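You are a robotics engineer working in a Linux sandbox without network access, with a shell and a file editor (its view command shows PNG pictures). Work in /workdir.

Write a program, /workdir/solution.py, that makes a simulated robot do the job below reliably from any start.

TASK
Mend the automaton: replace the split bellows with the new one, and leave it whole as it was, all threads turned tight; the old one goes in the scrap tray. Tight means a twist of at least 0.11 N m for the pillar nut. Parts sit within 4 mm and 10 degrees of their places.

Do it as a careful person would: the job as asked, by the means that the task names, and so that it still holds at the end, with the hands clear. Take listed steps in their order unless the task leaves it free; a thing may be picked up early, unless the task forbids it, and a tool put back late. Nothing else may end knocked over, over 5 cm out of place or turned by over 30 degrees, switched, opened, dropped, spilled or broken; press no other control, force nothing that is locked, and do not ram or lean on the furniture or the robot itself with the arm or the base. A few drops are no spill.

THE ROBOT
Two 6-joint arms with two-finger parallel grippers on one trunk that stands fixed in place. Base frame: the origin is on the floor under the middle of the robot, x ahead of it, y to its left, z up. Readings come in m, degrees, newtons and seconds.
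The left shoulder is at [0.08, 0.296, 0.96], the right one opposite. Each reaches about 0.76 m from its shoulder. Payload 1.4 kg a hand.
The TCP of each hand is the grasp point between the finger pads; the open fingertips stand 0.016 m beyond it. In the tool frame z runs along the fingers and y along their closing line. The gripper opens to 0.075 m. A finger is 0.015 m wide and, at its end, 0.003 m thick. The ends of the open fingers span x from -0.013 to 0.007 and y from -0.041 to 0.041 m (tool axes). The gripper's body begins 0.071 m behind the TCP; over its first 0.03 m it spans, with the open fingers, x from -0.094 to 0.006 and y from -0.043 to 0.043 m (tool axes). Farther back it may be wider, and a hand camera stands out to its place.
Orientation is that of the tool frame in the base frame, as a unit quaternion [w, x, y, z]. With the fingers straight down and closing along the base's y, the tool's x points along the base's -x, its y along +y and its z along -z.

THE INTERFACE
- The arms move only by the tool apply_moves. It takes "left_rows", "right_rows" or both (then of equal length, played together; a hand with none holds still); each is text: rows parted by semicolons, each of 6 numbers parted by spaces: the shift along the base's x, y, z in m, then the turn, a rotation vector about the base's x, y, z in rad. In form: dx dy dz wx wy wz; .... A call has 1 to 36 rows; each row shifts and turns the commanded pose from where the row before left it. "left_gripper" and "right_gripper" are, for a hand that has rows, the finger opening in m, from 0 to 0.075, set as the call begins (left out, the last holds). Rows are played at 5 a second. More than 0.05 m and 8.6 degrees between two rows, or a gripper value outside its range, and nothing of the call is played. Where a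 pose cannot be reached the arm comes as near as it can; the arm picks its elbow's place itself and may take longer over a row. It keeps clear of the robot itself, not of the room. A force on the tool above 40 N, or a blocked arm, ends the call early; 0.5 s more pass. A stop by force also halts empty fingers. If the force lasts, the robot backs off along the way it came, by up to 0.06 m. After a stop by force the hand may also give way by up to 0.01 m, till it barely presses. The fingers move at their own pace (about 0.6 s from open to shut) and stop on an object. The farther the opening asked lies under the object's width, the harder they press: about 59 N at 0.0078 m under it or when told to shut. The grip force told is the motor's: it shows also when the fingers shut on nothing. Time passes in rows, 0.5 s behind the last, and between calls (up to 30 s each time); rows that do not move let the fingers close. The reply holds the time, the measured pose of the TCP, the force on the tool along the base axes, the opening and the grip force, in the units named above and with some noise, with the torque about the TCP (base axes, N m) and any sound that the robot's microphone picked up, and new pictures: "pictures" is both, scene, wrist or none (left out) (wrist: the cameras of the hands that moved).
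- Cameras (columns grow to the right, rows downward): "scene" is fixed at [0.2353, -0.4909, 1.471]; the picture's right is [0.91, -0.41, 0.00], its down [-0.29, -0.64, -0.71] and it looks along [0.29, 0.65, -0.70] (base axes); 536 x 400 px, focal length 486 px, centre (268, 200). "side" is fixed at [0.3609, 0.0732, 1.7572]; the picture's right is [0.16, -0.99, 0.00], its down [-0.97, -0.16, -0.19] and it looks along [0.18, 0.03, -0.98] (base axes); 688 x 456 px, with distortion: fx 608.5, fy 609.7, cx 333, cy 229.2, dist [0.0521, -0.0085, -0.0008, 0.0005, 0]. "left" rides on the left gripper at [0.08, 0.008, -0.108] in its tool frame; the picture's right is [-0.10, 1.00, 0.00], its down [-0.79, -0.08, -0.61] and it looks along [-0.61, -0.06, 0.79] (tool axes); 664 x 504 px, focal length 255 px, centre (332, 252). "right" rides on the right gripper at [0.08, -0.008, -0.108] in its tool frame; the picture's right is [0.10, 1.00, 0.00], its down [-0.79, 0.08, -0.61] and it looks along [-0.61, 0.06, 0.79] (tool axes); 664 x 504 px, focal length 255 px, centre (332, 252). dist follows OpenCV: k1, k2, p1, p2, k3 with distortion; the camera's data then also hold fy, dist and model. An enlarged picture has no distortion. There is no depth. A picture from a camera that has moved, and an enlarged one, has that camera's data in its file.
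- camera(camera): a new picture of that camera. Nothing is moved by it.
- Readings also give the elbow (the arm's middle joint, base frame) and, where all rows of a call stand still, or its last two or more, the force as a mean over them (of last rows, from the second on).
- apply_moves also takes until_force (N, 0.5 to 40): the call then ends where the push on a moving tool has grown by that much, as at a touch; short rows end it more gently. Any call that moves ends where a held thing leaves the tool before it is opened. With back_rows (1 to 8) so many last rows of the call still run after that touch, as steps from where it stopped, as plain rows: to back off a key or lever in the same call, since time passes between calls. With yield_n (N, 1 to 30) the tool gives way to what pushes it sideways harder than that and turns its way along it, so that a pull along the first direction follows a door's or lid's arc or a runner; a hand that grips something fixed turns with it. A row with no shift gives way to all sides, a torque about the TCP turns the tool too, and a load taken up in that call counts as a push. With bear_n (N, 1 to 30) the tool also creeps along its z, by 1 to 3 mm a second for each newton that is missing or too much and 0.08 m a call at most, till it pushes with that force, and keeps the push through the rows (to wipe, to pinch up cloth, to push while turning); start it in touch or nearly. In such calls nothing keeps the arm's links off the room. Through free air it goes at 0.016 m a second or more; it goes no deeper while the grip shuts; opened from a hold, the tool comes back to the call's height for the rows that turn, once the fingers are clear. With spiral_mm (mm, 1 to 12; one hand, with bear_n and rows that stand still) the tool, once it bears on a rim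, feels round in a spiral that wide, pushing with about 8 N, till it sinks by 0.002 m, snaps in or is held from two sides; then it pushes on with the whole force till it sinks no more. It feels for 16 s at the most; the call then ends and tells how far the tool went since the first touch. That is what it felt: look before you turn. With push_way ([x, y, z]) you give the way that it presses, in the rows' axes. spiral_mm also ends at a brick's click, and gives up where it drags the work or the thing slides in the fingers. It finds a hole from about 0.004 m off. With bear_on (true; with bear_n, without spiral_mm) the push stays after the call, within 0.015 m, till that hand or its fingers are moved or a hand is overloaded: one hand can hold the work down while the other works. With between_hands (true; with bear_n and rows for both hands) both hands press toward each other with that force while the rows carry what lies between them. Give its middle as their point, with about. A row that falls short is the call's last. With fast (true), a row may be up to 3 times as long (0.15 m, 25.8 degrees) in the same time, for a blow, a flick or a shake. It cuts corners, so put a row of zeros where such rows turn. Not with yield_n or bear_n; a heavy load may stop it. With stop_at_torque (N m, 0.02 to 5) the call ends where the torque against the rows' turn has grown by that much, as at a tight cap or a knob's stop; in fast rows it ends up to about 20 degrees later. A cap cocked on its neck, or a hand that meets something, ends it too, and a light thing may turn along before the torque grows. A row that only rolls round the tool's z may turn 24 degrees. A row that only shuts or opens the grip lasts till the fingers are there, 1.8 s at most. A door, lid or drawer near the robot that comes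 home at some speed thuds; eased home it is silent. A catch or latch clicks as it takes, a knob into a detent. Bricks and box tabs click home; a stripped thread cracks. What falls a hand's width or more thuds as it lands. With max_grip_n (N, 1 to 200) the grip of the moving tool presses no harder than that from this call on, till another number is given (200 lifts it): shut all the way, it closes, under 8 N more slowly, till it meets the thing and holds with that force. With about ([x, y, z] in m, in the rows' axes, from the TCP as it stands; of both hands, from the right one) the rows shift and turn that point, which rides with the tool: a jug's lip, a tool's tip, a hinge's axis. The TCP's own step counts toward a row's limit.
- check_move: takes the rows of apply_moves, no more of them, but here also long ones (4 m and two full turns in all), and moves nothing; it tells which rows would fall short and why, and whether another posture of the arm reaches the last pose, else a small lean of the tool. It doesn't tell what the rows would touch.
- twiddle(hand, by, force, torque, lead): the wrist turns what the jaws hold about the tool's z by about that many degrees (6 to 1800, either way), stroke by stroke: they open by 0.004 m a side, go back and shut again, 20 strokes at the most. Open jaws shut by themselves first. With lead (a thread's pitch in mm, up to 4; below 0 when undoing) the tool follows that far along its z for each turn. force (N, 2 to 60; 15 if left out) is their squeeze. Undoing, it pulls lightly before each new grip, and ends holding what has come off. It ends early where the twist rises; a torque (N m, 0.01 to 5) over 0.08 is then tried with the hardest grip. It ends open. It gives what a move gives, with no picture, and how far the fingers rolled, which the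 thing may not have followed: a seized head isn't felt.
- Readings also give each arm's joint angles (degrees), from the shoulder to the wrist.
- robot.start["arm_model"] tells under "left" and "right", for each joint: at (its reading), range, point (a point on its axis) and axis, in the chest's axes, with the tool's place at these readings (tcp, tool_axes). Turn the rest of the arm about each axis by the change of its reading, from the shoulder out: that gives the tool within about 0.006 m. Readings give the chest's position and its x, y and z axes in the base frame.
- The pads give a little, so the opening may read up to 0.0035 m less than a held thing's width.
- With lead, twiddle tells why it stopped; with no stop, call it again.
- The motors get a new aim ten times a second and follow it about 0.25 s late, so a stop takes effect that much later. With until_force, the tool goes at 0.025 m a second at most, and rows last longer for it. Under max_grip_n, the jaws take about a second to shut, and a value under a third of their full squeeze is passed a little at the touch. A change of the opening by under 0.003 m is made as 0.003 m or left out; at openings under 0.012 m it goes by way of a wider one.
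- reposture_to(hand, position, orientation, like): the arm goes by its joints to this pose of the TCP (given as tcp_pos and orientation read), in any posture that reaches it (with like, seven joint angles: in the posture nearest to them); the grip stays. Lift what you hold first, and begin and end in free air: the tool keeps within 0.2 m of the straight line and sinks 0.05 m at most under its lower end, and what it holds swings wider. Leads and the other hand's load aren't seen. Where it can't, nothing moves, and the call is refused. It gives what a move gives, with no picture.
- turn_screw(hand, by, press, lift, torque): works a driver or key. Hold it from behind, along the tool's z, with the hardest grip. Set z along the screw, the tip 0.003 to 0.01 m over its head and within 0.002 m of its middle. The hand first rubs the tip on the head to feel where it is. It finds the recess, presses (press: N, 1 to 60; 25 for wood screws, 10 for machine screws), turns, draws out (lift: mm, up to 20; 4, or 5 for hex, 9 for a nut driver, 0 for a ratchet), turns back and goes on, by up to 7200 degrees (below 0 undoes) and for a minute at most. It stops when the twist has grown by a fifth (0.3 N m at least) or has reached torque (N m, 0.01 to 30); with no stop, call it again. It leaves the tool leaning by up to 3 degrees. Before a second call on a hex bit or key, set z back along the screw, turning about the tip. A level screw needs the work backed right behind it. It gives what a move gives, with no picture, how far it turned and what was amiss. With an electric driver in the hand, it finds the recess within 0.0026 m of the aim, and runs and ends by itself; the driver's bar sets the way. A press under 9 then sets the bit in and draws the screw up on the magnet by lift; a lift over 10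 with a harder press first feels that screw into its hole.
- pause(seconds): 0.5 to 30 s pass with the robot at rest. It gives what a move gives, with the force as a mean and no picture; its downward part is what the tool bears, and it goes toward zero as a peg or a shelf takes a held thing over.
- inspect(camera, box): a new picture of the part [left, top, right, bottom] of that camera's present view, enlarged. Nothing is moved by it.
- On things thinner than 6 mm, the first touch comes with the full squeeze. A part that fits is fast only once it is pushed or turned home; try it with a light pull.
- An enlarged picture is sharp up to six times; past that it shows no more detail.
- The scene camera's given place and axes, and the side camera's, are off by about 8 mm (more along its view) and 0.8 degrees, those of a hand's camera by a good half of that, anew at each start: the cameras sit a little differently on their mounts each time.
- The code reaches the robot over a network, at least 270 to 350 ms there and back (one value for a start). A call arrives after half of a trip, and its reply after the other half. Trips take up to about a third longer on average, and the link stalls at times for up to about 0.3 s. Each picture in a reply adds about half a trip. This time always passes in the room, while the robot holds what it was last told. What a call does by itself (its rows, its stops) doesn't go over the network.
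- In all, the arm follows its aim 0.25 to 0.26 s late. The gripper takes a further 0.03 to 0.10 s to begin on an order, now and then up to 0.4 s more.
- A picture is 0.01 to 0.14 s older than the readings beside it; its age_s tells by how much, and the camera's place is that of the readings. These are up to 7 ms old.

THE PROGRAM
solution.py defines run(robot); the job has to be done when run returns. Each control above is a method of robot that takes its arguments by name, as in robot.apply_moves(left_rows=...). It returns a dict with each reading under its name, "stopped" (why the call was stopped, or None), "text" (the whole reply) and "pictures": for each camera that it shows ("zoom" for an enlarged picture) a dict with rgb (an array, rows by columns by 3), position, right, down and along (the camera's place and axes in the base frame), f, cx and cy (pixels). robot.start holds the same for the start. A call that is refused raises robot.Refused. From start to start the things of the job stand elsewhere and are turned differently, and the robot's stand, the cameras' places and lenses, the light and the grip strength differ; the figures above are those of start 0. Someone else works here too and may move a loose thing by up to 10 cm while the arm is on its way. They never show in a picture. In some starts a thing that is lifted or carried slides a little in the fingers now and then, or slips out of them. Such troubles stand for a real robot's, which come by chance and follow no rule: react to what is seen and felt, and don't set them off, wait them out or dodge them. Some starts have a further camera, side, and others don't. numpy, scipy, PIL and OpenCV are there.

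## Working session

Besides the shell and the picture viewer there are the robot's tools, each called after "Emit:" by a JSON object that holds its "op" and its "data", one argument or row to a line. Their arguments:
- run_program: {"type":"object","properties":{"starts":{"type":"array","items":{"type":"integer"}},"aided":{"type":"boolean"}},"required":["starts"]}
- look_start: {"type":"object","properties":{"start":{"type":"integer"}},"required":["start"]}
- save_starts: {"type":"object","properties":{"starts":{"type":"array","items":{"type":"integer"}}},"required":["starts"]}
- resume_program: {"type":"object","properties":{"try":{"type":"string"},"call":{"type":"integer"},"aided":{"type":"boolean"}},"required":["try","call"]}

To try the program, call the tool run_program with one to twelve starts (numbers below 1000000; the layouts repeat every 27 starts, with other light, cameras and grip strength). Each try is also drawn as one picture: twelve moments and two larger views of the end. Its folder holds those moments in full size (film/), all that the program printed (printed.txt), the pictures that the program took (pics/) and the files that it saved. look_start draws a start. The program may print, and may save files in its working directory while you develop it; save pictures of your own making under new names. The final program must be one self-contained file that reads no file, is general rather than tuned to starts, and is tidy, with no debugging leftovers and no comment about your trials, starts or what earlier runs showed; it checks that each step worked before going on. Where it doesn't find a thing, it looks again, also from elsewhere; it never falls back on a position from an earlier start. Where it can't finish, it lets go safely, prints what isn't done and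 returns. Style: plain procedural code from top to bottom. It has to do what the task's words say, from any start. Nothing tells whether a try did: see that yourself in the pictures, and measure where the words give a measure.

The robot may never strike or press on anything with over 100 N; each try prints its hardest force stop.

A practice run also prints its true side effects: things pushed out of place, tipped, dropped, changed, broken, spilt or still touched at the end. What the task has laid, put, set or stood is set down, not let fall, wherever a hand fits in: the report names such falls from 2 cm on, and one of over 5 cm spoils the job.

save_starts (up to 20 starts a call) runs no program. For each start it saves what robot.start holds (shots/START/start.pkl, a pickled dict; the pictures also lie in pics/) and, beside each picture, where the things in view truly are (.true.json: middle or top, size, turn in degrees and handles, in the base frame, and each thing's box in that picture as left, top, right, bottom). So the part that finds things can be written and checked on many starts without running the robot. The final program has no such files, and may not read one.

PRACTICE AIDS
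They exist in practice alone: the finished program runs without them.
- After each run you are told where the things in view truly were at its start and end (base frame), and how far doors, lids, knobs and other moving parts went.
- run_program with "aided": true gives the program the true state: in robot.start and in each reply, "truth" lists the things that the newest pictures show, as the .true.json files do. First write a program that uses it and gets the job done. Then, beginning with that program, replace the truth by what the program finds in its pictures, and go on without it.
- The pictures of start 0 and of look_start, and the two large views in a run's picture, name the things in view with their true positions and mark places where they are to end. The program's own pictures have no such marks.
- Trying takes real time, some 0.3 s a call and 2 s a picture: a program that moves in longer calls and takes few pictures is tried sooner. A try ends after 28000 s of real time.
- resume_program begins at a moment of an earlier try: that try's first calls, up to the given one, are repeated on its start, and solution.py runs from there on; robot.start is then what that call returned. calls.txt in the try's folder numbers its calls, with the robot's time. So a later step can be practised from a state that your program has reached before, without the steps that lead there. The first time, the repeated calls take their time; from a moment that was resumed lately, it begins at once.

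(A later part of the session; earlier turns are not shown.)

```bash
cd /workdir && cat dev/lg.py dev/mont.py && python3 dev/lg.py runs/014_start9 "put_in new" 200 | cut -c1-230
```

```text
"""lg.py RUN from_regex [n] [skip_regex]: compact log view"""
import sys,re
L=open(sys.argv[1]+'/log.txt').read().split('\n'); n=int(sys.argv[3]) if len(sys.argv)>3 else 60
i=next(k for k,l in enumerate(L) if re.search(sys.argv[2],l)); out=0
for l in L[i:]:
    if len(sys.argv)>4 and re.search(sys.argv[4],l): continue
    l=re.sub(r'np.float64|[\'",]','',l); l=re.sub(r'\s+',' ',l); l=re.sub(r'\[ ','[',l); l=re.sub(r'\. |\.\]',lambda m:m.group(0)[1],l); l=l.replace(' reach 0 ',' ').replace('look ','').replace('0.','.') if 0 else l.replace(' reach 0 ',' ').replace('look ','')
    print(l[:210]); out+=1
    if out>=n: break
"""mont.py RUN "[idx]" cols width [overlay 0/1]"""
import pickle,sys,numpy as np,cv2
def mont(ims,out,cols=3,w=None):
    if w: ims=[cv2.resize(i,(w,int(w*504/664)),interpolation=cv2.INTER_AREA) for i in ims]
    while len(ims)%cols: ims.append(np.zeros_like(ims[0]))
    cv2.imwrite(out,np.vstack([np.hstack(ims[i:i+cols]) for i in range(0,len(ims),cols)]))
def load(run):
    L=pickle.load(open(run+'/log.pkl','rb'))
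    return L
def pic(l): return dict(l['pic'],rgb=cv2.imdecode(l['jpg'],1)[:,:,::-1])
def show(l,i,spots=None):
    im=cv2.imdecode(l['jpg'],1)
    if spots is not None:
        for u in spots: im[int(round(u[1])),int(round(u[0]))]=(0,255,0)
    im=cv2.resize(im,(664,504)); cv2.putText(im,'%d %s'%(i,l['tag']),(5,20),0,0.6,(0,255,0),2); return im
if __name__=='__main__':
    L=load(sys.argv[1]); a=sys.argv
    ims=[show(L[i],i,L[i].get('spots') if len(a)<6 or a[5]=='1' else None) for i in eval(a[2])]
    mont(ims,'/workdir/dev/out.png',int(a[3]) if len(a)>3 else 3,int(a[4]) if len(a)>4 else None)
===== put_in new bellows 589.2
 #82 l bed q 0.17 [-23.9 -8.1 30.9 6.6 -4 3.6]
 #83 l new bellows q 0.44 [-3.8 2.1 6.3 0.8 -1.1 -0.6]
 #84 l new bellows q 0.96 reach 0.015 [1.8 1.5 6 1.2 -1 -0.6]
 #85 l new bellows q 0.97 [3.2 2.2 -0.1 0.7 -1.3 -0.1]
 #86 l new bellows q 0.96 [2.6 2.8 0.9 0.6 -1.5 0.3]
 round t 679.7 pinch [31.4 255.4 45.8] yaw -23 lag [-0.2 -0.6 -3 ] F [-5.0 -0.4 1.3] Tz 0.05 gap 0.0224 thing [31.2 255.5 1.9 -0 -0 171.8] 
 closed t 680.9 pinch [33.3 255 46 ] yaw -23 lag [-2 -0.2 -3.2] F [-1.7 0.5 1.4] Tz -0.01 gap 0.0053 thing [31.2 255.5 1.9 -0 -0 171.8] 
 lift t 682.8 pinch [30.3 255.2 46.9] yaw -24 lag [0.9 -0.3 3.9] F [0.5 -0.5 -0.7] Tz 0.01 gap 0.0053 thing [27.8 255.9 2.9 1.3 0.2 171.6] 
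 lift t 684.9 pinch [33.1 255.5 61.3] yaw -23 lag [1.1 -0.9 4.6] F [2.6 -0.4 -0.5] Tz 0.0 gap 0.0053 thing [31.1 256.2 17.3 0.2 0.2 171.7] 
 lift t 686.9 pinch [32.5 254.7 68.2] yaw -23 lag [1.8 -0.5 6.4] F [0.4 0.2 -1.6] Tz 0.0 gap 0.0053 thing [30.3 255.5 24.1 0.6 0.1 171.7] 
 lift t 688.8 pinch [34.1 254.5 79.6] yaw -23 lag [1.1 0 4.7] F [0.5 1.2 -0.8] Tz -0.01 gap 0.0053 thing [32.3 255.2 35.5 -0.3 0.1 171.9] 
 #87 l bed q 0.65 [0.5 -2.6 5.6 -0.7 1.7 -3.1]
 #88 l bed q 0.89 reach 0.015 [4.1 -8.7 -2 0.3 -0 -2.1]
 #89 l new bellows q 0.96 [1 0 0.2 0.4 -0.7 -1 ]
 TR [(new bello [0.534 -0.001 0.82] -92.0 1) (movement [0.53 0.04 0.779] -89.0 0)]
 #90 l bed q 0.83 [0.2 -2.3 0.5 -0.1 0.2 -1.2]
 #91 l new bellows q 0.95 [-0.1 0.5 0.3 0.7 -0.2 0.3]
 TR [(new bello [0.53 0.002 0.806] -91.0 1) (movement [0.53 0.04 0.779] -89.0 0)]
 #92 l bed q 0.82 [0.2 -0.2 -1.4 -0 0.2 -0.7]
 aim t 703.2 pinch [1.3 -37.4 79 ] yaw -15 lag [0.6 -0.4 2.3] F [10.8 -7.0 -0.5] Tz -0.03 gap 0.0056 thing [-0.8 -36.8 35.4 0.5 -0.7 179.4] 
 #93 l bed q 0.83 [0.3 -1 0.6 0 0.1 -0.5]
 aim t 705.1 pinch [0.4 -36.6 77 ] yaw -15 lag [2 -1.1 5.5] F [3.3 -2.2 0.1] Tz -0.03 gap 0.0056 thing [-1.7 -36.1 33.5 0.4 -0.4 179.6] 
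 #94 l bed q 0.79 [-0.1 -0.1 -0.3 -0 -0 -0.5]
 aim t 706.9 pinch [1.4 -36.9 79 ] yaw -14 lag [1.9 -0.4 4.8] F [6.6 -4.9 -0.1] Tz -0.1 gap 0.0056 thing [-0.5 -36.8 35.5 -0.1 -0.1 -180 ] 
 #95 l bed q 0.79 [0.1 -0.5 0.2 -0 -0 -0.4]
 aim t 708.8 pinch [1 -36.4 79 ] yaw -14 lag [2.5 -0.8 4.8] F [2.2 -1.3 -1.0] Tz -0.01 gap 0.0056 thing [-0.8 -36.2 35.4 0.1 0.2 180 ] 
 #96 l bed q 0.79 [0.3 0 0.2 -0.1 0 -0.4]
 aim t 710.6 pinch [1.9 -37 80.3] yaw -14 lag [2.5 0.1 2.9] F [2.7 -1.5 0.0] Tz -0.01 gap 0.0056 thing [0.3 -37 36.7 0.3 -0.3 -180 ] 
 #97 l bed q 0.79 [-0.4 -1 0.6 0 -0 -0.2]
 aim t 712.5 pinch [3.9 -37.4 80.6] yaw -14 lag [0.1 0.2 0.9] F [3.9 -3.0 1.0] Tz 0.03 gap 0.0056 thing [2.4 -37.5 37 -0.8 0.7 180 ] 
 #98 l bed q 0.78 [0.3 0.6 -0.4 0.1 0.1 -0.3]
 aim t 714.3 pinch [2.1 -35.9 77.7] yaw -14 lag [0.7 0.2 0.7] F [2.5 -2.2 0.0] Tz 0.01 gap 0.0056 thing [0.2 -35.9 34.1 -0 -0.3 -179.8] 
 sink t 716.1 pinch [1.9 -36.1 76.6] yaw -14 lag [0.8 0.3 -0.3] F [-2.4 1.4 0.4] Tz 0.02 gap 0.0056 thing [-0 -36 33.1 -0.2 -0.1 -179.8] 
 sink t 717.2 pinch [2.6 -36 76 ] yaw -14 lag [0.1 0.2 -1.6] F [-1.7 1.3 0.7] Tz 0.02 gap 0.0056 thing [0.9 -35.6 32.4 0.2 0.3 -179.8] 
 sink t 718.3 pinch [3 -36.2 74.8] yaw -14 lag [-0.5 0.3 -2.4] F [-0.6 0.0 0.7] Tz 0.02 gap 0.0056 thing [1.3 -36 31.2 0.4 0.1 -179.9] 
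 sink t 719.4 pinch [3.3 -36.3 73.2] yaw -14 lag [-1.3 0.4 -2.9] F [-2.4 0.4 2.2] Tz 0.05 gap 0.0056 thing [1.6 -36.1 29.6 0.4 0.1 -179.9] 
 sink t 720.4 pinch [3.1 -35.5 73.1] yaw -15 lag [-1.8 -0.4 -4.9] F [-5.8 2.7 1.2] Tz 0.06 gap 0.0056 thing [1.2 -35.5 29.5 0.2 0.3 179.8] 
 wiggle t 724.1 pinch [3.5 -37 73.5] yaw -15 lag [-2.1 1.1 -5.3] F [3.1 -2.2 1.7] Tz -0.03 gap 0.0056 thing [1.9 -36.9 29.9 -0.4 0.2 179.4] 
 wiggle t 727.7 pinch [4.1 -36.9 73.2] yaw -15 lag [-2.7 1 -5 ] F [2.8 -0.6 2.8] Tz -0.05 gap 0.0056 thing [2.7 -36.9 29.6 -0.8 0.3 179.5] 
 wiggle t 731.4 pinch [4.7 -39.1 73.5] yaw -15 lag [-3.1 3.1 -5.4] F [4.4 -1.9 2.3] Tz -0.07 gap 0.0056 thing [3.2 -39.4 29.9 -0.7 0.9 179.6] 
 wiggle t 735.1 pinch [2.9 -38.1 72.8] yaw -15 lag [-1.5 2.1 -4.7] F [2.3 -3.6 1.4] Tz -0.01 gap 0.0056 thing [1.2 -38.3 29.2 -0.3 1 179.4] 
MISHAP the new bellows wont go into its place
 TR [(new bello [0.53 0.004 0.799] -89.0 1) (movement [0.53 0.04 0.779] -89.0 0)]
 #99 l bed q 0.89 [1.5 -2.1 0.9 0.2 -0.4 -0.7]
===== put_in new bellows 739.4
 #100 l bed q 0.83 [-0.5 0.6 -0.5 0 0.3 -0.1]
 #101 l new bellows q 0.94 [0.1 -0.5 -0.3 -0.7 0.1 -0.2]
 TR [(new bello [0.53 0.005 0.824] -90.0 2) (movement [0.53 0.04 0.779] -89.0 0)]
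 #102 l bed q 0.80 [0.7 0.5 0.5 0 0 -0.2]
 #103 l new bellows q 0.94 [0 0 0 -0 -0 0.1]
 TR [(new bello [0.533 0.005 0.811] -90.0 1) (movement [0.53 0.04 0.779] -89.0 0)]
 #104 l bed q 0.84 [0.5 0.8 -0.3 -0.1 -0 -0 ]
 aim t 749.1 pinch [1.9 -33.3 81.2] yaw -14 lag [-1.3 -2.6 -2.1] F [1.5 -0.3 -0.5] Tz 0.0 gap 0.0056 thing [0.1 -32.9 37.3 0.5 -0.4 179.9] 
 #105 l bed q 0.82 [0.1 0.1 -0 -0 0 -0.1]
 aim t 750.9 pinch [1.2 -34.5 76.4] yaw -14 lag [-0.8 -3.3 1.9] F [1.4 -0.3 -0.4] Tz -0.05 gap 0.0056 thing [-0.6 -34.1 32.5 0.4 -0.2 179.8] 
 #106 l bed q 0.81 [0.3 -0 -0.1 -0.1 -0.1 -0.2]
 aim t 752.7 pinch [0.9 -36.3 78.5] yaw -14 lag [-0 -2.8 1.9] F [-3.9 2.3 -0.2] Tz -0.04 gap 0.0056 thing [-0.8 -36 34.6 -0.3 0 -179.8] 
 #107 l bed q 0.83 [-0 -0.1 -0.1 -0 -0 -0.2]
 aim t 754.5 pinch [1 -36.3 78.5] yaw -14 lag [0.3 -2.7 2.1] F [-2.4 1.7 -0.7] Tz -0.06 gap 0.0056 thing [-0.8 -36.1 34.6 -0.3 0 -179.8] 
 #108 l bed q 0.81 [-0.4 -0.1 -0 0 0.1 -0.1]
 aim t 756.5 pinch [1.5 -37.3 78.8] yaw -14 lag [-0.1 -1.7 1.6] F [0.5 0.7 -0.8] Tz -0.05 gap 0.0056 thing [0.1 -36.9 34.9 0.4 0.2 -179.9] 
 #109 l bed q 0.81 [-0.2 -0.9 0 0.1 -0 -0.3]
 aim t 758.3 pinch [0.8 -37 76 ] yaw -14 lag [0.4 -1.9 3.6] F [2.8 -1.9 0.7] Tz 0.02 gap 0.0056 thing [-0.6 -36.7 32.1 -0.2 -0.2 179.8] 
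 #110 l bed q 0.84 [-0.7 -1.6 1.1 -0.1 -0.1 -0.4]
 aim t 760.3 pinch [-0.6 -37.4 76.1] yaw -14 lag [1.6 -2.5 5 ] F [-10.1 5.6 -0.6] Tz 0.06 gap 0.0056 thing [-2.4 -37.1 32.3 0.4 0 179.8] 
 sink t 762.2 pinch [0.2 -38.5 77.3] yaw -14 lag [1.7 -1 1.8] F [0.5 -0.7 -0.1] Tz 0.0 gap 0.0056 thing [-1.4 -38.3 33.4 0.1 0.2 179.8] 
 sink t 763.2 pinch [1.3 -37.9 77 ] yaw -14 lag [1.1 -0.7 -0 ] F [-2.0 0.6 -0.7] Tz 0.02 gap 0.0056 thing [-0.3 -37.9 33.2 -0 0.4 179.7] 
 wiggle t 766.9 pinch [2.1 -37.8 74 ] yaw -14 lag [0.3 -0.8 3 ] F [2.6 -1.1 0.0] Tz -0.01 gap 0.0056 thing [0.5 -37.6 30.2 0.1 0.3 179.9] 
 sink t 767.9 pinch [2 -38.2 73.4] yaw -14 lag [0.4 -0.3 1.6] F [2.0 -0.5 0.1] Tz 0.01 gap 0.0056 thing [0.5 -38.1 29.6 -0.1 0.3 179.8] 
 sink t 769.0 pinch [2.5 -37.5 72.6] yaw -14 lag [-0.1 -1 0.4] F [5.9 -3.9 0.9] Tz -0.02 gap 0.0056 thing [0.9 -37.4 28.8 -0.1 0.3 179.9] 
 sink t 770.3 pinch [2.5 -37.4 71.4] yaw -14 lag [-0.1 -1.1 -0.4] F [1.5 -1.5 0.3] Tz -0.02 gap 0.0056 thing [0.9 -37.3 27.5 -0.1 0.3 179.9] 
 wiggle t 774.0 pinch [1.7 -37.3 68.7] yaw -15 lag [0.6 -1 2.3] F [4.1 -2.2 -0.5] Tz 0.01 gap 0.0056 thing [0.2 -37.1 24.8 -0.1 0 179.7] 
 sink t 775.1 pinch [2 -37.3 68.1] yaw -15 lag [0.3 -1 0.9] F [4.2 -3.2 2.4] Tz -0.01 gap 0.0056 thing [0.5 -37.1 24.2 -0.2 0.1 179.7] 
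 sink t 776.2 pinch [2.2 -37.3 68 ] yaw -15 lag [0.1 -1 -1 ] F [5.6 -3.5 2.9] Tz -0.02 gap 0.0056 thing [0.7 -37.1 24.1 -0.2 0.1 179.7] 
 open t 778.5 pinch [2.8 -37.4 69.1] yaw -15 lag [-0.6 0 -2.2] F [-2.7 1.9 -0.9] Tz 0.0 gap 0.0216 thing [0.7 -36.7 24.5 -0.1 0.2 179.6] 
 #111 l bed q 0.84 [-0.7 1.1 -1.3 -0.1 -0 -0.2]
 #112 l new bellows q 0.96 [1 -0.1 -0.2 0.2 -0.6 -0.3]
 TR [(new bello [0.531 0.003 0.789] -90.0 0) (movement [0.53 0.04 0.779] -89.0 0)]
CHECKPOINT 5 call 420 wall 1086
===== put_in plate 780.4
 #113 l bed q 0.89 [2.9 0 1.3 0.3 -0.2 0.1]
 #114 l plate q 0.97 [2.6 -0.7 0.4 1.4 -0.7 -0.4]
 #115 l plate q 0.83 [-0.8 -0.4 -2.5 1.2 -0.7 0 ]
 #116 l plate q 0.79 [0.6 1.2 -2.8 1.4 -0.3 0.1]
 round t 802.2 pinch [-161.1 306.4 14 ] yaw -88 lag [-4.6 -0.9 -13.2] F [0.4 2.2 10.1] Tz 0.04 gap 0.0613 thing [-160.3 256.8 6 0 -0 2.2] 
 sink t 803.2 pinch [-161.3 306.4 13.9] yaw -88 lag [-4.8 -0.8 -15.1] F [0.4 3.3 8.8] Tz 0.04 gap 0.0613 
 sink t 804.4 pinch [-161.3 306.4 13.5] yaw -88 lag [-5.2 -0.7 -16.7] F [-2.1 2.3 11.9] Tz 0.08 gap 0.0613 
 sink t 805.4 pinch [-161.4 306.4 13.5] yaw -88 lag [-5.4 -0.5 -18.7] F [-2.2 2.4 13.4] Tz 0.02 gap 0.0613 
 closed t 807.2 pinch [-159.3 306.9 13 ] yaw -88 lag [-7.5 -0.9 -18.3] F [-3.5 1.4 11.3] Tz 0.05 gap 0.0454 thing [-160.3 256.8 6 0 -0 2.2] 
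 lift t 808.9 pinch [-160.1 306.8 13.9] yaw -88 lag [-6.8 -0.5 -11.3] F [-3.4 0.3 6.4] Tz 0.06 gap 0.0454 thing [-158.2 256.8 6.9 -0 0.2 2.1] 
 lift t 811.0 pinch [-163.1 307.3 15.4] yaw -88 lag [-3.2 -0.4 2 ] F [1.6 0.3 -2.1] Tz 0.0 gap 0.0454 thing [-161.4 257.3 8.2 0.3 0.6 1.9] 
 lift t 813.5 pinch [-164.5 309.7 33.1] yaw -88 lag [1.8 -3 6.1] F [-0.2 0.2 -3.6] Tz 0.04 gap 0.0454 thing [-163.3 259.9 24.9 1.4 1.8 1.6] 
 lift t 815.5 pinch [-160.8 307.6 44.4] yaw -88 lag [3 -3.6 6.6] F [0.5 -0.2 -3.5] Tz -0.03 gap 0.0454 thing [-159 257.8 36.7 0.8 0.1 2.1] 
 #117 l bed q 0.37 [-9.9 5.7 1.8 -2.4 -3.2 1.3]
 #118 l bed q 0.94 reach 0.015 [9.9 -0.3 -0.5 -0.6 0.4 -1.5]
 #119 l plate q 0.19 [-0.3 -0.1 0.3 1 -0.6 0.3]
 #120 l plate q 0.30 reach 0.004 [0.6 1.9 0.6 4.7 -0.9 -0.1]
 #121 l plate q 0.12 reach 0.012 [-11.5 -2.3 6 4.2 -2.8 -2.8]
 TR [(top plate [0.504 0.098 0.831] -91.0 32) (movement [0.53 0.039 0.779] -89.0 0)]
 #122 l bed q 0.06 [-3.5 -8.1 -7.6 -1.6 -3.5 -2 ]
 #123 l bed q 0.20 reach 0.015 [-9.4 6.5 12.4 -1.5 1 -8.6]
MISHAP the bed is not where it was
 TR [(top plate [0.553 0.022 0.828] -88.0 30) (movement [0.57 -0.037 0.779] -80.0 0)]
 #124 l bed q 0.06 [3.7 12.4 -3.6 -4.5 2.3 1.6]
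 #125 l bed q 0.31 reach 0.04 [-17.3 15.6 -0.1 0.5 0.8 -9.4]
GAVE UP the plate has slipped out of the fingers
END wall 1172
```

View /workdir/runs/014_start9/film.png

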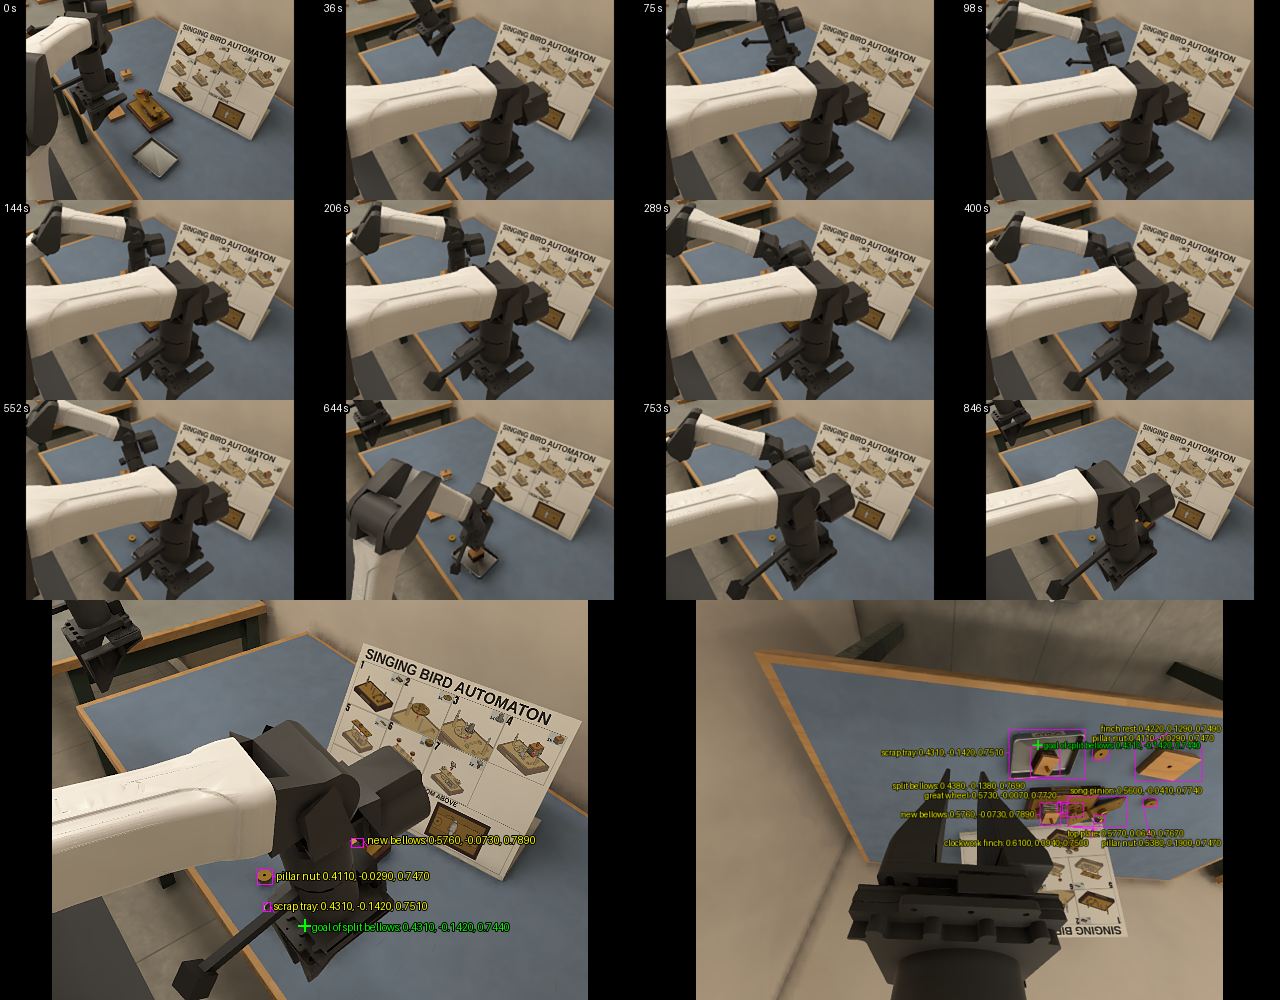

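```bash
cd /workdir && python3 dev/mont.py runs/014_start9 "[114,115,116,117,119,122]" 3 600 1 && python3 dev/lg.py runs/014_start9 "lay_aside plate" 45 | cut -c1-230; python3 dev/lg.py runs/014_start1 "lay_aside plate" 45 | cut -c1-230
```

```text
===== lay_aside plate 532.0
 #63 l bed q 0.90 [1.8 0.2 -0.8 0.2 -0.1 -0.4]
 #64 l bed q 0.94 [0.6 -0.1 0.9 -0 0.3 -0.2]
 #65 l bed q 0.95 [0.4 0.1 -0.3 0.1 0.1 -0 ]
 round t 553.8 pinch [0.2 49.6 66.6] yaw -90 lag [0.2 0 -1.4] F [-10.1 3.1 0.6] Tz -0.01 gap 0.0624 thing [0 -0 60.6 0 -0 0 ] 
 closed t 555.5 pinch [0.6 50 67.1] yaw -90 lag [-0.2 -0.4 -1.9] F [6.6 -1.8 -0.3] Tz -0.04 gap 0.0454 thing [0 -0 60.6 0 -0 0 ] 
 lift t 557.2 pinch [-0.9 50.2 67.8] yaw -90 lag [1.3 -0.5 5.5] F [-2.0 0.6 -1.7] Tz 0.0 gap 0.0454 thing [-0.9 0.2 61.2 0.1 0.3 0 ] 
 lift t 559.3 pinch [-0 51.2 79.7] yaw -90 lag [1.9 -1.7 9.1] F [-2.6 -0.5 -2.7] Tz -0.01 gap 0.0454 thing [-0 1.3 72.6 0.6 0.6 0.1] 
 lift t 561.2 pinch [0.2 51.2 85 ] yaw -90 lag [2.4 -2.8 15.3] F [4.0 -1.6 -3.8] Tz -0.05 gap 0.0454 thing [0.1 1.3 78 0.5 0.5 -0 ] 
 lift t 563.3 pinch [-1.3 51.5 99.1] yaw -90 lag [4.3 -4.3 15.4] F [2.5 -1.5 -3.5] Tz -0.04 gap 0.0454 thing [-1.2 1.6 92.2 0.4 0.5 0.2] 
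SPOT [-147.26 256.29 0.01 0 0 0.16]
 #66 l bed q 0.90 [-16 4.1 4.8 0.7 -0.9 1.9]
BED MOVED [533.39 29.34 739.91 -0 0 0.47]
 #68 l plate q 0.76 [0.1 0.3 0.5 0.2 -0 0.2]
 TR [(top plate [0.383 0.292 0.8] -89.0 2) (movement [0.53 0.04 0.779] -89.0 0)]
 sink t 576.6 pinch [-162.1 310.3 16.3] yaw -89 lag [0.9 -3.9 2.4] F [1.1 0.0 -0.6] Tz -0.01 gap 0.0454 thing [-160.4 260.6 10.2 0.2 -0.4 1.9] 
 sink t 577.7 pinch [-162.3 310.8 15.2] yaw -89 lag [0.7 -4.3 1.5] F [-0.9 -0.3 0.7] Tz 0.04 gap 0.0454 thing [-160.5 261.1 9.2 0.2 -0.3 2 ] 
 sink t 578.8 pinch [-161.9 310.3 15.1] yaw -88 lag [0.2 -3.8 -0.3] F [-5.5 -1.8 2.8] Tz 0.05 gap 0.0454 thing [-160.1 260.5 9.6 -0.4 0.1 2.2] 
 sink t 579.9 pinch [-161.9 310.3 15 ] yaw -88 lag [-0.3 -3.7 -2.2] F [-0.3 0.6 0.9] Tz 0.01 gap 0.0454 thing [-160.1 260.5 9.5 -0.4 0.3 2.2] 
 open t 582.3 pinch [-161.9 311.1 15.4] yaw -88 lag [0 -0.8 -1.4] F [-0.2 0.6 1.0] Tz 0.0 gap 0.0622 thing [-160.1 261.4 9.5 -0.2 0.2 2.1] 
 #69 l plate q 0.98 [-0.3 -0.2 -3.2 0.9 -0.6 0.4]
CHECKPOINT 3 call 290 wall 838
===== scrap old bellows 6.2
 #70 r bed q 0.43 reach 0.02 [2.9 -5.3 -1.2 -4.1 0.6 0.3]
 #71 r bed q 0.78 reach 0.05 [4 -17.5 -1.3 -3.7 0.8 0.4]
 #72 r bed q 0.71 [3.1 2.3 -2 -0 0.3 0.2]
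 comb 0.55 [431.39 -150.66 100 ]
 comb 0.23 [419.39 -178.66 20 ]
 comb 0.23 [443.39 -210.66 100 ]
 #74 r tray q 0.76 reach 0.015 [-0.5 -4.1 0.3 -0.4 -0.4 0.9]
FOUND tray [429.47 -153.33 740.85 -0 0 100.94]
 #75 r bed q 0.78 [0.2 -1.5 -1.8 -0.4 -0.1 0 ]
 #76 r bed q 0.78 [0.4 0.4 -0.3 0.1 0 -0.1]
 #77 r bed q 0.75 [-0.1 0.7 -0.3 -0 -0.3 -0.1]
 round t 621.6 pinch [-0.6 -36.2 67 ] yaw 30 lag [0.9 0.1 -1.4] F [-1.8 -1.0 -0.4] Tz 0.0 gap 0.0218 thing [-0 -36 24 -0 -0 0] 
 closed t 622.9 pinch [-0.1 -36.8 66.8] yaw 30 lag [0.4 0.7 -1.2] F [-2.4 -1.5 -0.5] Tz 0.01 gap 0.0056 thing [-0 -36 24 -0 -0 0] 
 lift t 624.5 pinch [-0.1 -36.9 70.2] yaw 30 lag [0.4 0.8 3.4] F [-0.4 -0.6 -1.3] Tz 0.0 gap 0.0056 thing [0.2 -36.6 27.4 -0 0.1 0 ] 
 lift t 626.7 pinch [-2 -37.6 79.4] yaw 30 lag [2.1 1.6 6.9] F [0.8 0.6 -1.1] Tz 0.01 gap 0.0056 thing [-2 -37.7 36.5 -0.4 0.5 0.1] 
 lift t 628.6 pinch [0.8 -36.1 92.9] yaw 30 lag [1.2 0.9 4.8] F [2.8 2.5 -0.1] Tz 0.03 gap 0.0056 thing [1.4 -35.8 50.1 0 -0.2 0 ] 
 lift t 630.3 pinch [-0.9 -38.3 97.5] yaw 30 lag [2 2.5 6.1] F [-0.6 -0.1 -1.6] Tz -0.02 gap 0.0056 thing [-0.6 -38.1 54.7 -0 0.1 -0.1] 
 #78 r tray q 0.54 [4 2.1 -4.1 -0 0.3 0.3]
 #79 r tray q 0.72 reach 0.02 [6.7 5 -7.1 -0.1 0.2 0.3]
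 #80 r old bellows q 0.87 [0.5 0.3 -0.9 0.4 -0.4 -0.4]
 TR [(split bel [0.433 -0.142 0.804] -94.0 0) (movement [0.53 0.04 0.779] -89.0 0)]
 sink t 644.1 pinch [-99 -177.7 52.7] yaw 26 lag [-0 1.3 -1.2] F [0.1 -0.5 1.3] Tz 0.01 gap 0.0056 thing [-98.4 -177.4 9 0.1 -0.1 -4.4] 
===== lay_aside plate 500.3
 #61 l bed q 0.92 [-1.1 1.8 0.1 -0 -0.1 -0 ]
 #62 l bed q 0.96 [1.4 0.8 0.5 -0 0.1 0.2]
 #63 l bed q 0.95 [-0.8 -0.9 0.1 0.1 0.2 -0.1]
 round t 522.6 pinch [-0.4 49.7 66.6] yaw -90 lag [-0.2 2 -2.5] F [-0.4 0.8 0.5] Tz 0.03 gap 0.0622 thing [0 -0 60.6 -0 0 0 ] 
 closed t 524.4 pinch [-0.4 49.6 66.2] yaw -90 lag [-0.2 2.1 -2.1] F [-2.1 0.5 0.3] Tz -0.04 gap 0.0451 thing [0 -0 60.6 -0 0 0 ] 
 lift t 526.1 pinch [-0.3 49.9 67.1] yaw -90 lag [-0.1 1.9 5 ] F [-1.0 -1.1 -2.6] Tz -0.01 gap 0.0451 thing [-0.3 0.4 61.3 0.3 -0.1 -0.1] 
 lift t 528.2 pinch [-0.2 50.7 77.9] yaw -90 lag [-0.4 0.8 9.3] F [1.8 -1.3 -3.8] Tz -0.03 gap 0.0451 thing [-0.3 1.2 71.8 0.6 0.2 -0.1] 
 lift t 530.4 pinch [-5.5 52.8 89 ] yaw -90 lag [4.5 -2.3 10.5] F [1.6 0.2 -2.7] Tz -0.02 gap 0.0451 thing [-5.7 3.3 82.7 0.8 1.1 -0.1] 
 lift t 532.3 pinch [-2.9 53.1 97.3] yaw -90 lag [6.8 -5.8 11.3] F [-0.5 -0.1 -2.6] Tz 0.02 gap 0.0451 thing [-2.8 3.6 91.1 0.8 0.8 0.2] 
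SPOT [-120.14 4.83 -0 -0 -0 0.19]
 #64 l bed q 0.73 [-0.3 3.5 1.5 0.3 0 0.5]
 #66 l plate q 0.95 [0.4 0.7 0.5 -0 0 0.6]
 TR [(top plate [0.311 0.047 0.796] -89.0 1) (movement [0.428 0.039 0.779] -90.0 0)]
 sink t 543.2 pinch [-121.1 55.2 15.6] yaw -90 lag [5.8 -7.5 4.8] F [0.0 0.3 -2.5] Tz 0.0 gap 0.0451 thing [-121.1 6.3 10.2 0.4 -0.1 0.1] 
 sink t 544.4 pinch [-120.1 54.2 14.3] yaw -91 lag [5.2 -7.2 4.1] F [-0.1 0.8 -1.8] Tz 0.02 gap 0.0451 thing [-120.1 5.3 9.1 0.1 -0.3 0 ] 
 sink t 545.6 pinch [-120.4 53.5 11.5] yaw -91 lag [5.3 -6.6 4.8] F [1.5 0.6 -1.0] Tz -0.03 gap 0.0451 thing [-120.6 4.7 6.2 0.3 -0.2 -0.2] 
 sink t 546.6 pinch [-119.6 53.4 10.2] yaw -90 lag [4.7 -6.6 4.1] F [-1.0 0.7 0.9] Tz 0.01 gap 0.0451 thing [-119.4 4.5 5.4 -0.3 -0.2 0.3] 
 sink t 547.7 pinch [-119.6 53.4 10.1] yaw -90 lag [4.5 -6.4 2.2] F [-0.9 0.5 3.2] Tz -0.04 gap 0.0451 thing [-119.4 4.5 5.3 -0.3 -0.2 0.3] 
 sink t 548.7 pinch [-119.9 53.1 9.9] yaw -90 lag [4.5 -6 0.4] F [-2.7 1.7 4.3] Tz -0.08 gap 0.0451 thing [-119.8 4.2 5.1 -0.3 -0.3 0.2] 
 sink t 549.8 pinch [-120.1 52.9 9.6] yaw -90 lag [4.6 -5.6 -1.3] F [-6.4 3.9 8.8] Tz -0.07 gap 0.0451 thing [-120 4 4.7 -0.2 -0 0.2] 
 open t 552.3 pinch [-120.1 52.5 10.1] yaw -90 lag [0 0.5 -1.5] F [1.0 0.9 1.6] Tz 0.01 gap 0.0622 thing [-119.8 4.5 4.9 -0.1 0.1 0.3] 
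 #67 l plate q 0.98 [-0.7 -0.2 -3.1 0.2 0 0 ]
CHECKPOINT 3 call 260 wall 778
===== scrap old bellows 5.9
 #68 r bed q 0.46 reach 0.02 [1.6 -6.3 -5.9 -3.9 2 -1.9]
 #69 r bed q 0.81 reach 0.05 [1.9 -16.2 -3.3 -4 2.5 -2 ]
 #70 r bed q 0.50 [6.8 -7.9 -17 2.9 -0.8 2.2]
 #71 r bed q 0.83 reach 0.04 [-2.6 3.7 -3.6 0.7 -0.3 0.1]
 comb 0.64 [471.82 -217.16 110 ]
 comb 0.33 [675.82 -149.16 80 ]
 comb 0.28 [459.82 -185.16 110 ]
 #73 r tray q 0.65 reach 0.015 [-1.5 -2.3 -0.6 -0.6 0.5 -0.5]
 #74 r tray q 0.67 reach 0.015 [5.4 4.4 -2.3 1.8 4.1 1.6]
 #75 r tray q 0.34 reach 0.015 [9.9 -13.3 -5.8 -0.8 2.5 -0.1]
 #76 r bed q 0.82 [0.5 -1 -2.4 0.2 -0.3 0 ]
 comb 0.52 [471.82 -217.16 110 ]
 comb 0.28 [675.82 -149.16 80 ]
 comb 0.27 [459.82 -185.16 110 ]
 #78 r tray q 0.64 reach 0.015 [16.8 -10.3 -18.4 2.5 -1 1 ]
 #79 r tray q 0.65 reach 0.015 [29 -4.4 -21.7 -1.1 2.4 -2.2]
 #80 r tray q 0.32 reach 0.015 [14.6 -19.3 -12.7 -2.7 -1.4 -0.6]
 #81 r bed q 0.84 [-4.8 6.1 4.4 -1 -0.3 -0.8]
 comb 0.56 [471.82 -217.16 110 ]
 comb 0.31 [459.82 -181.16 110 ]
```

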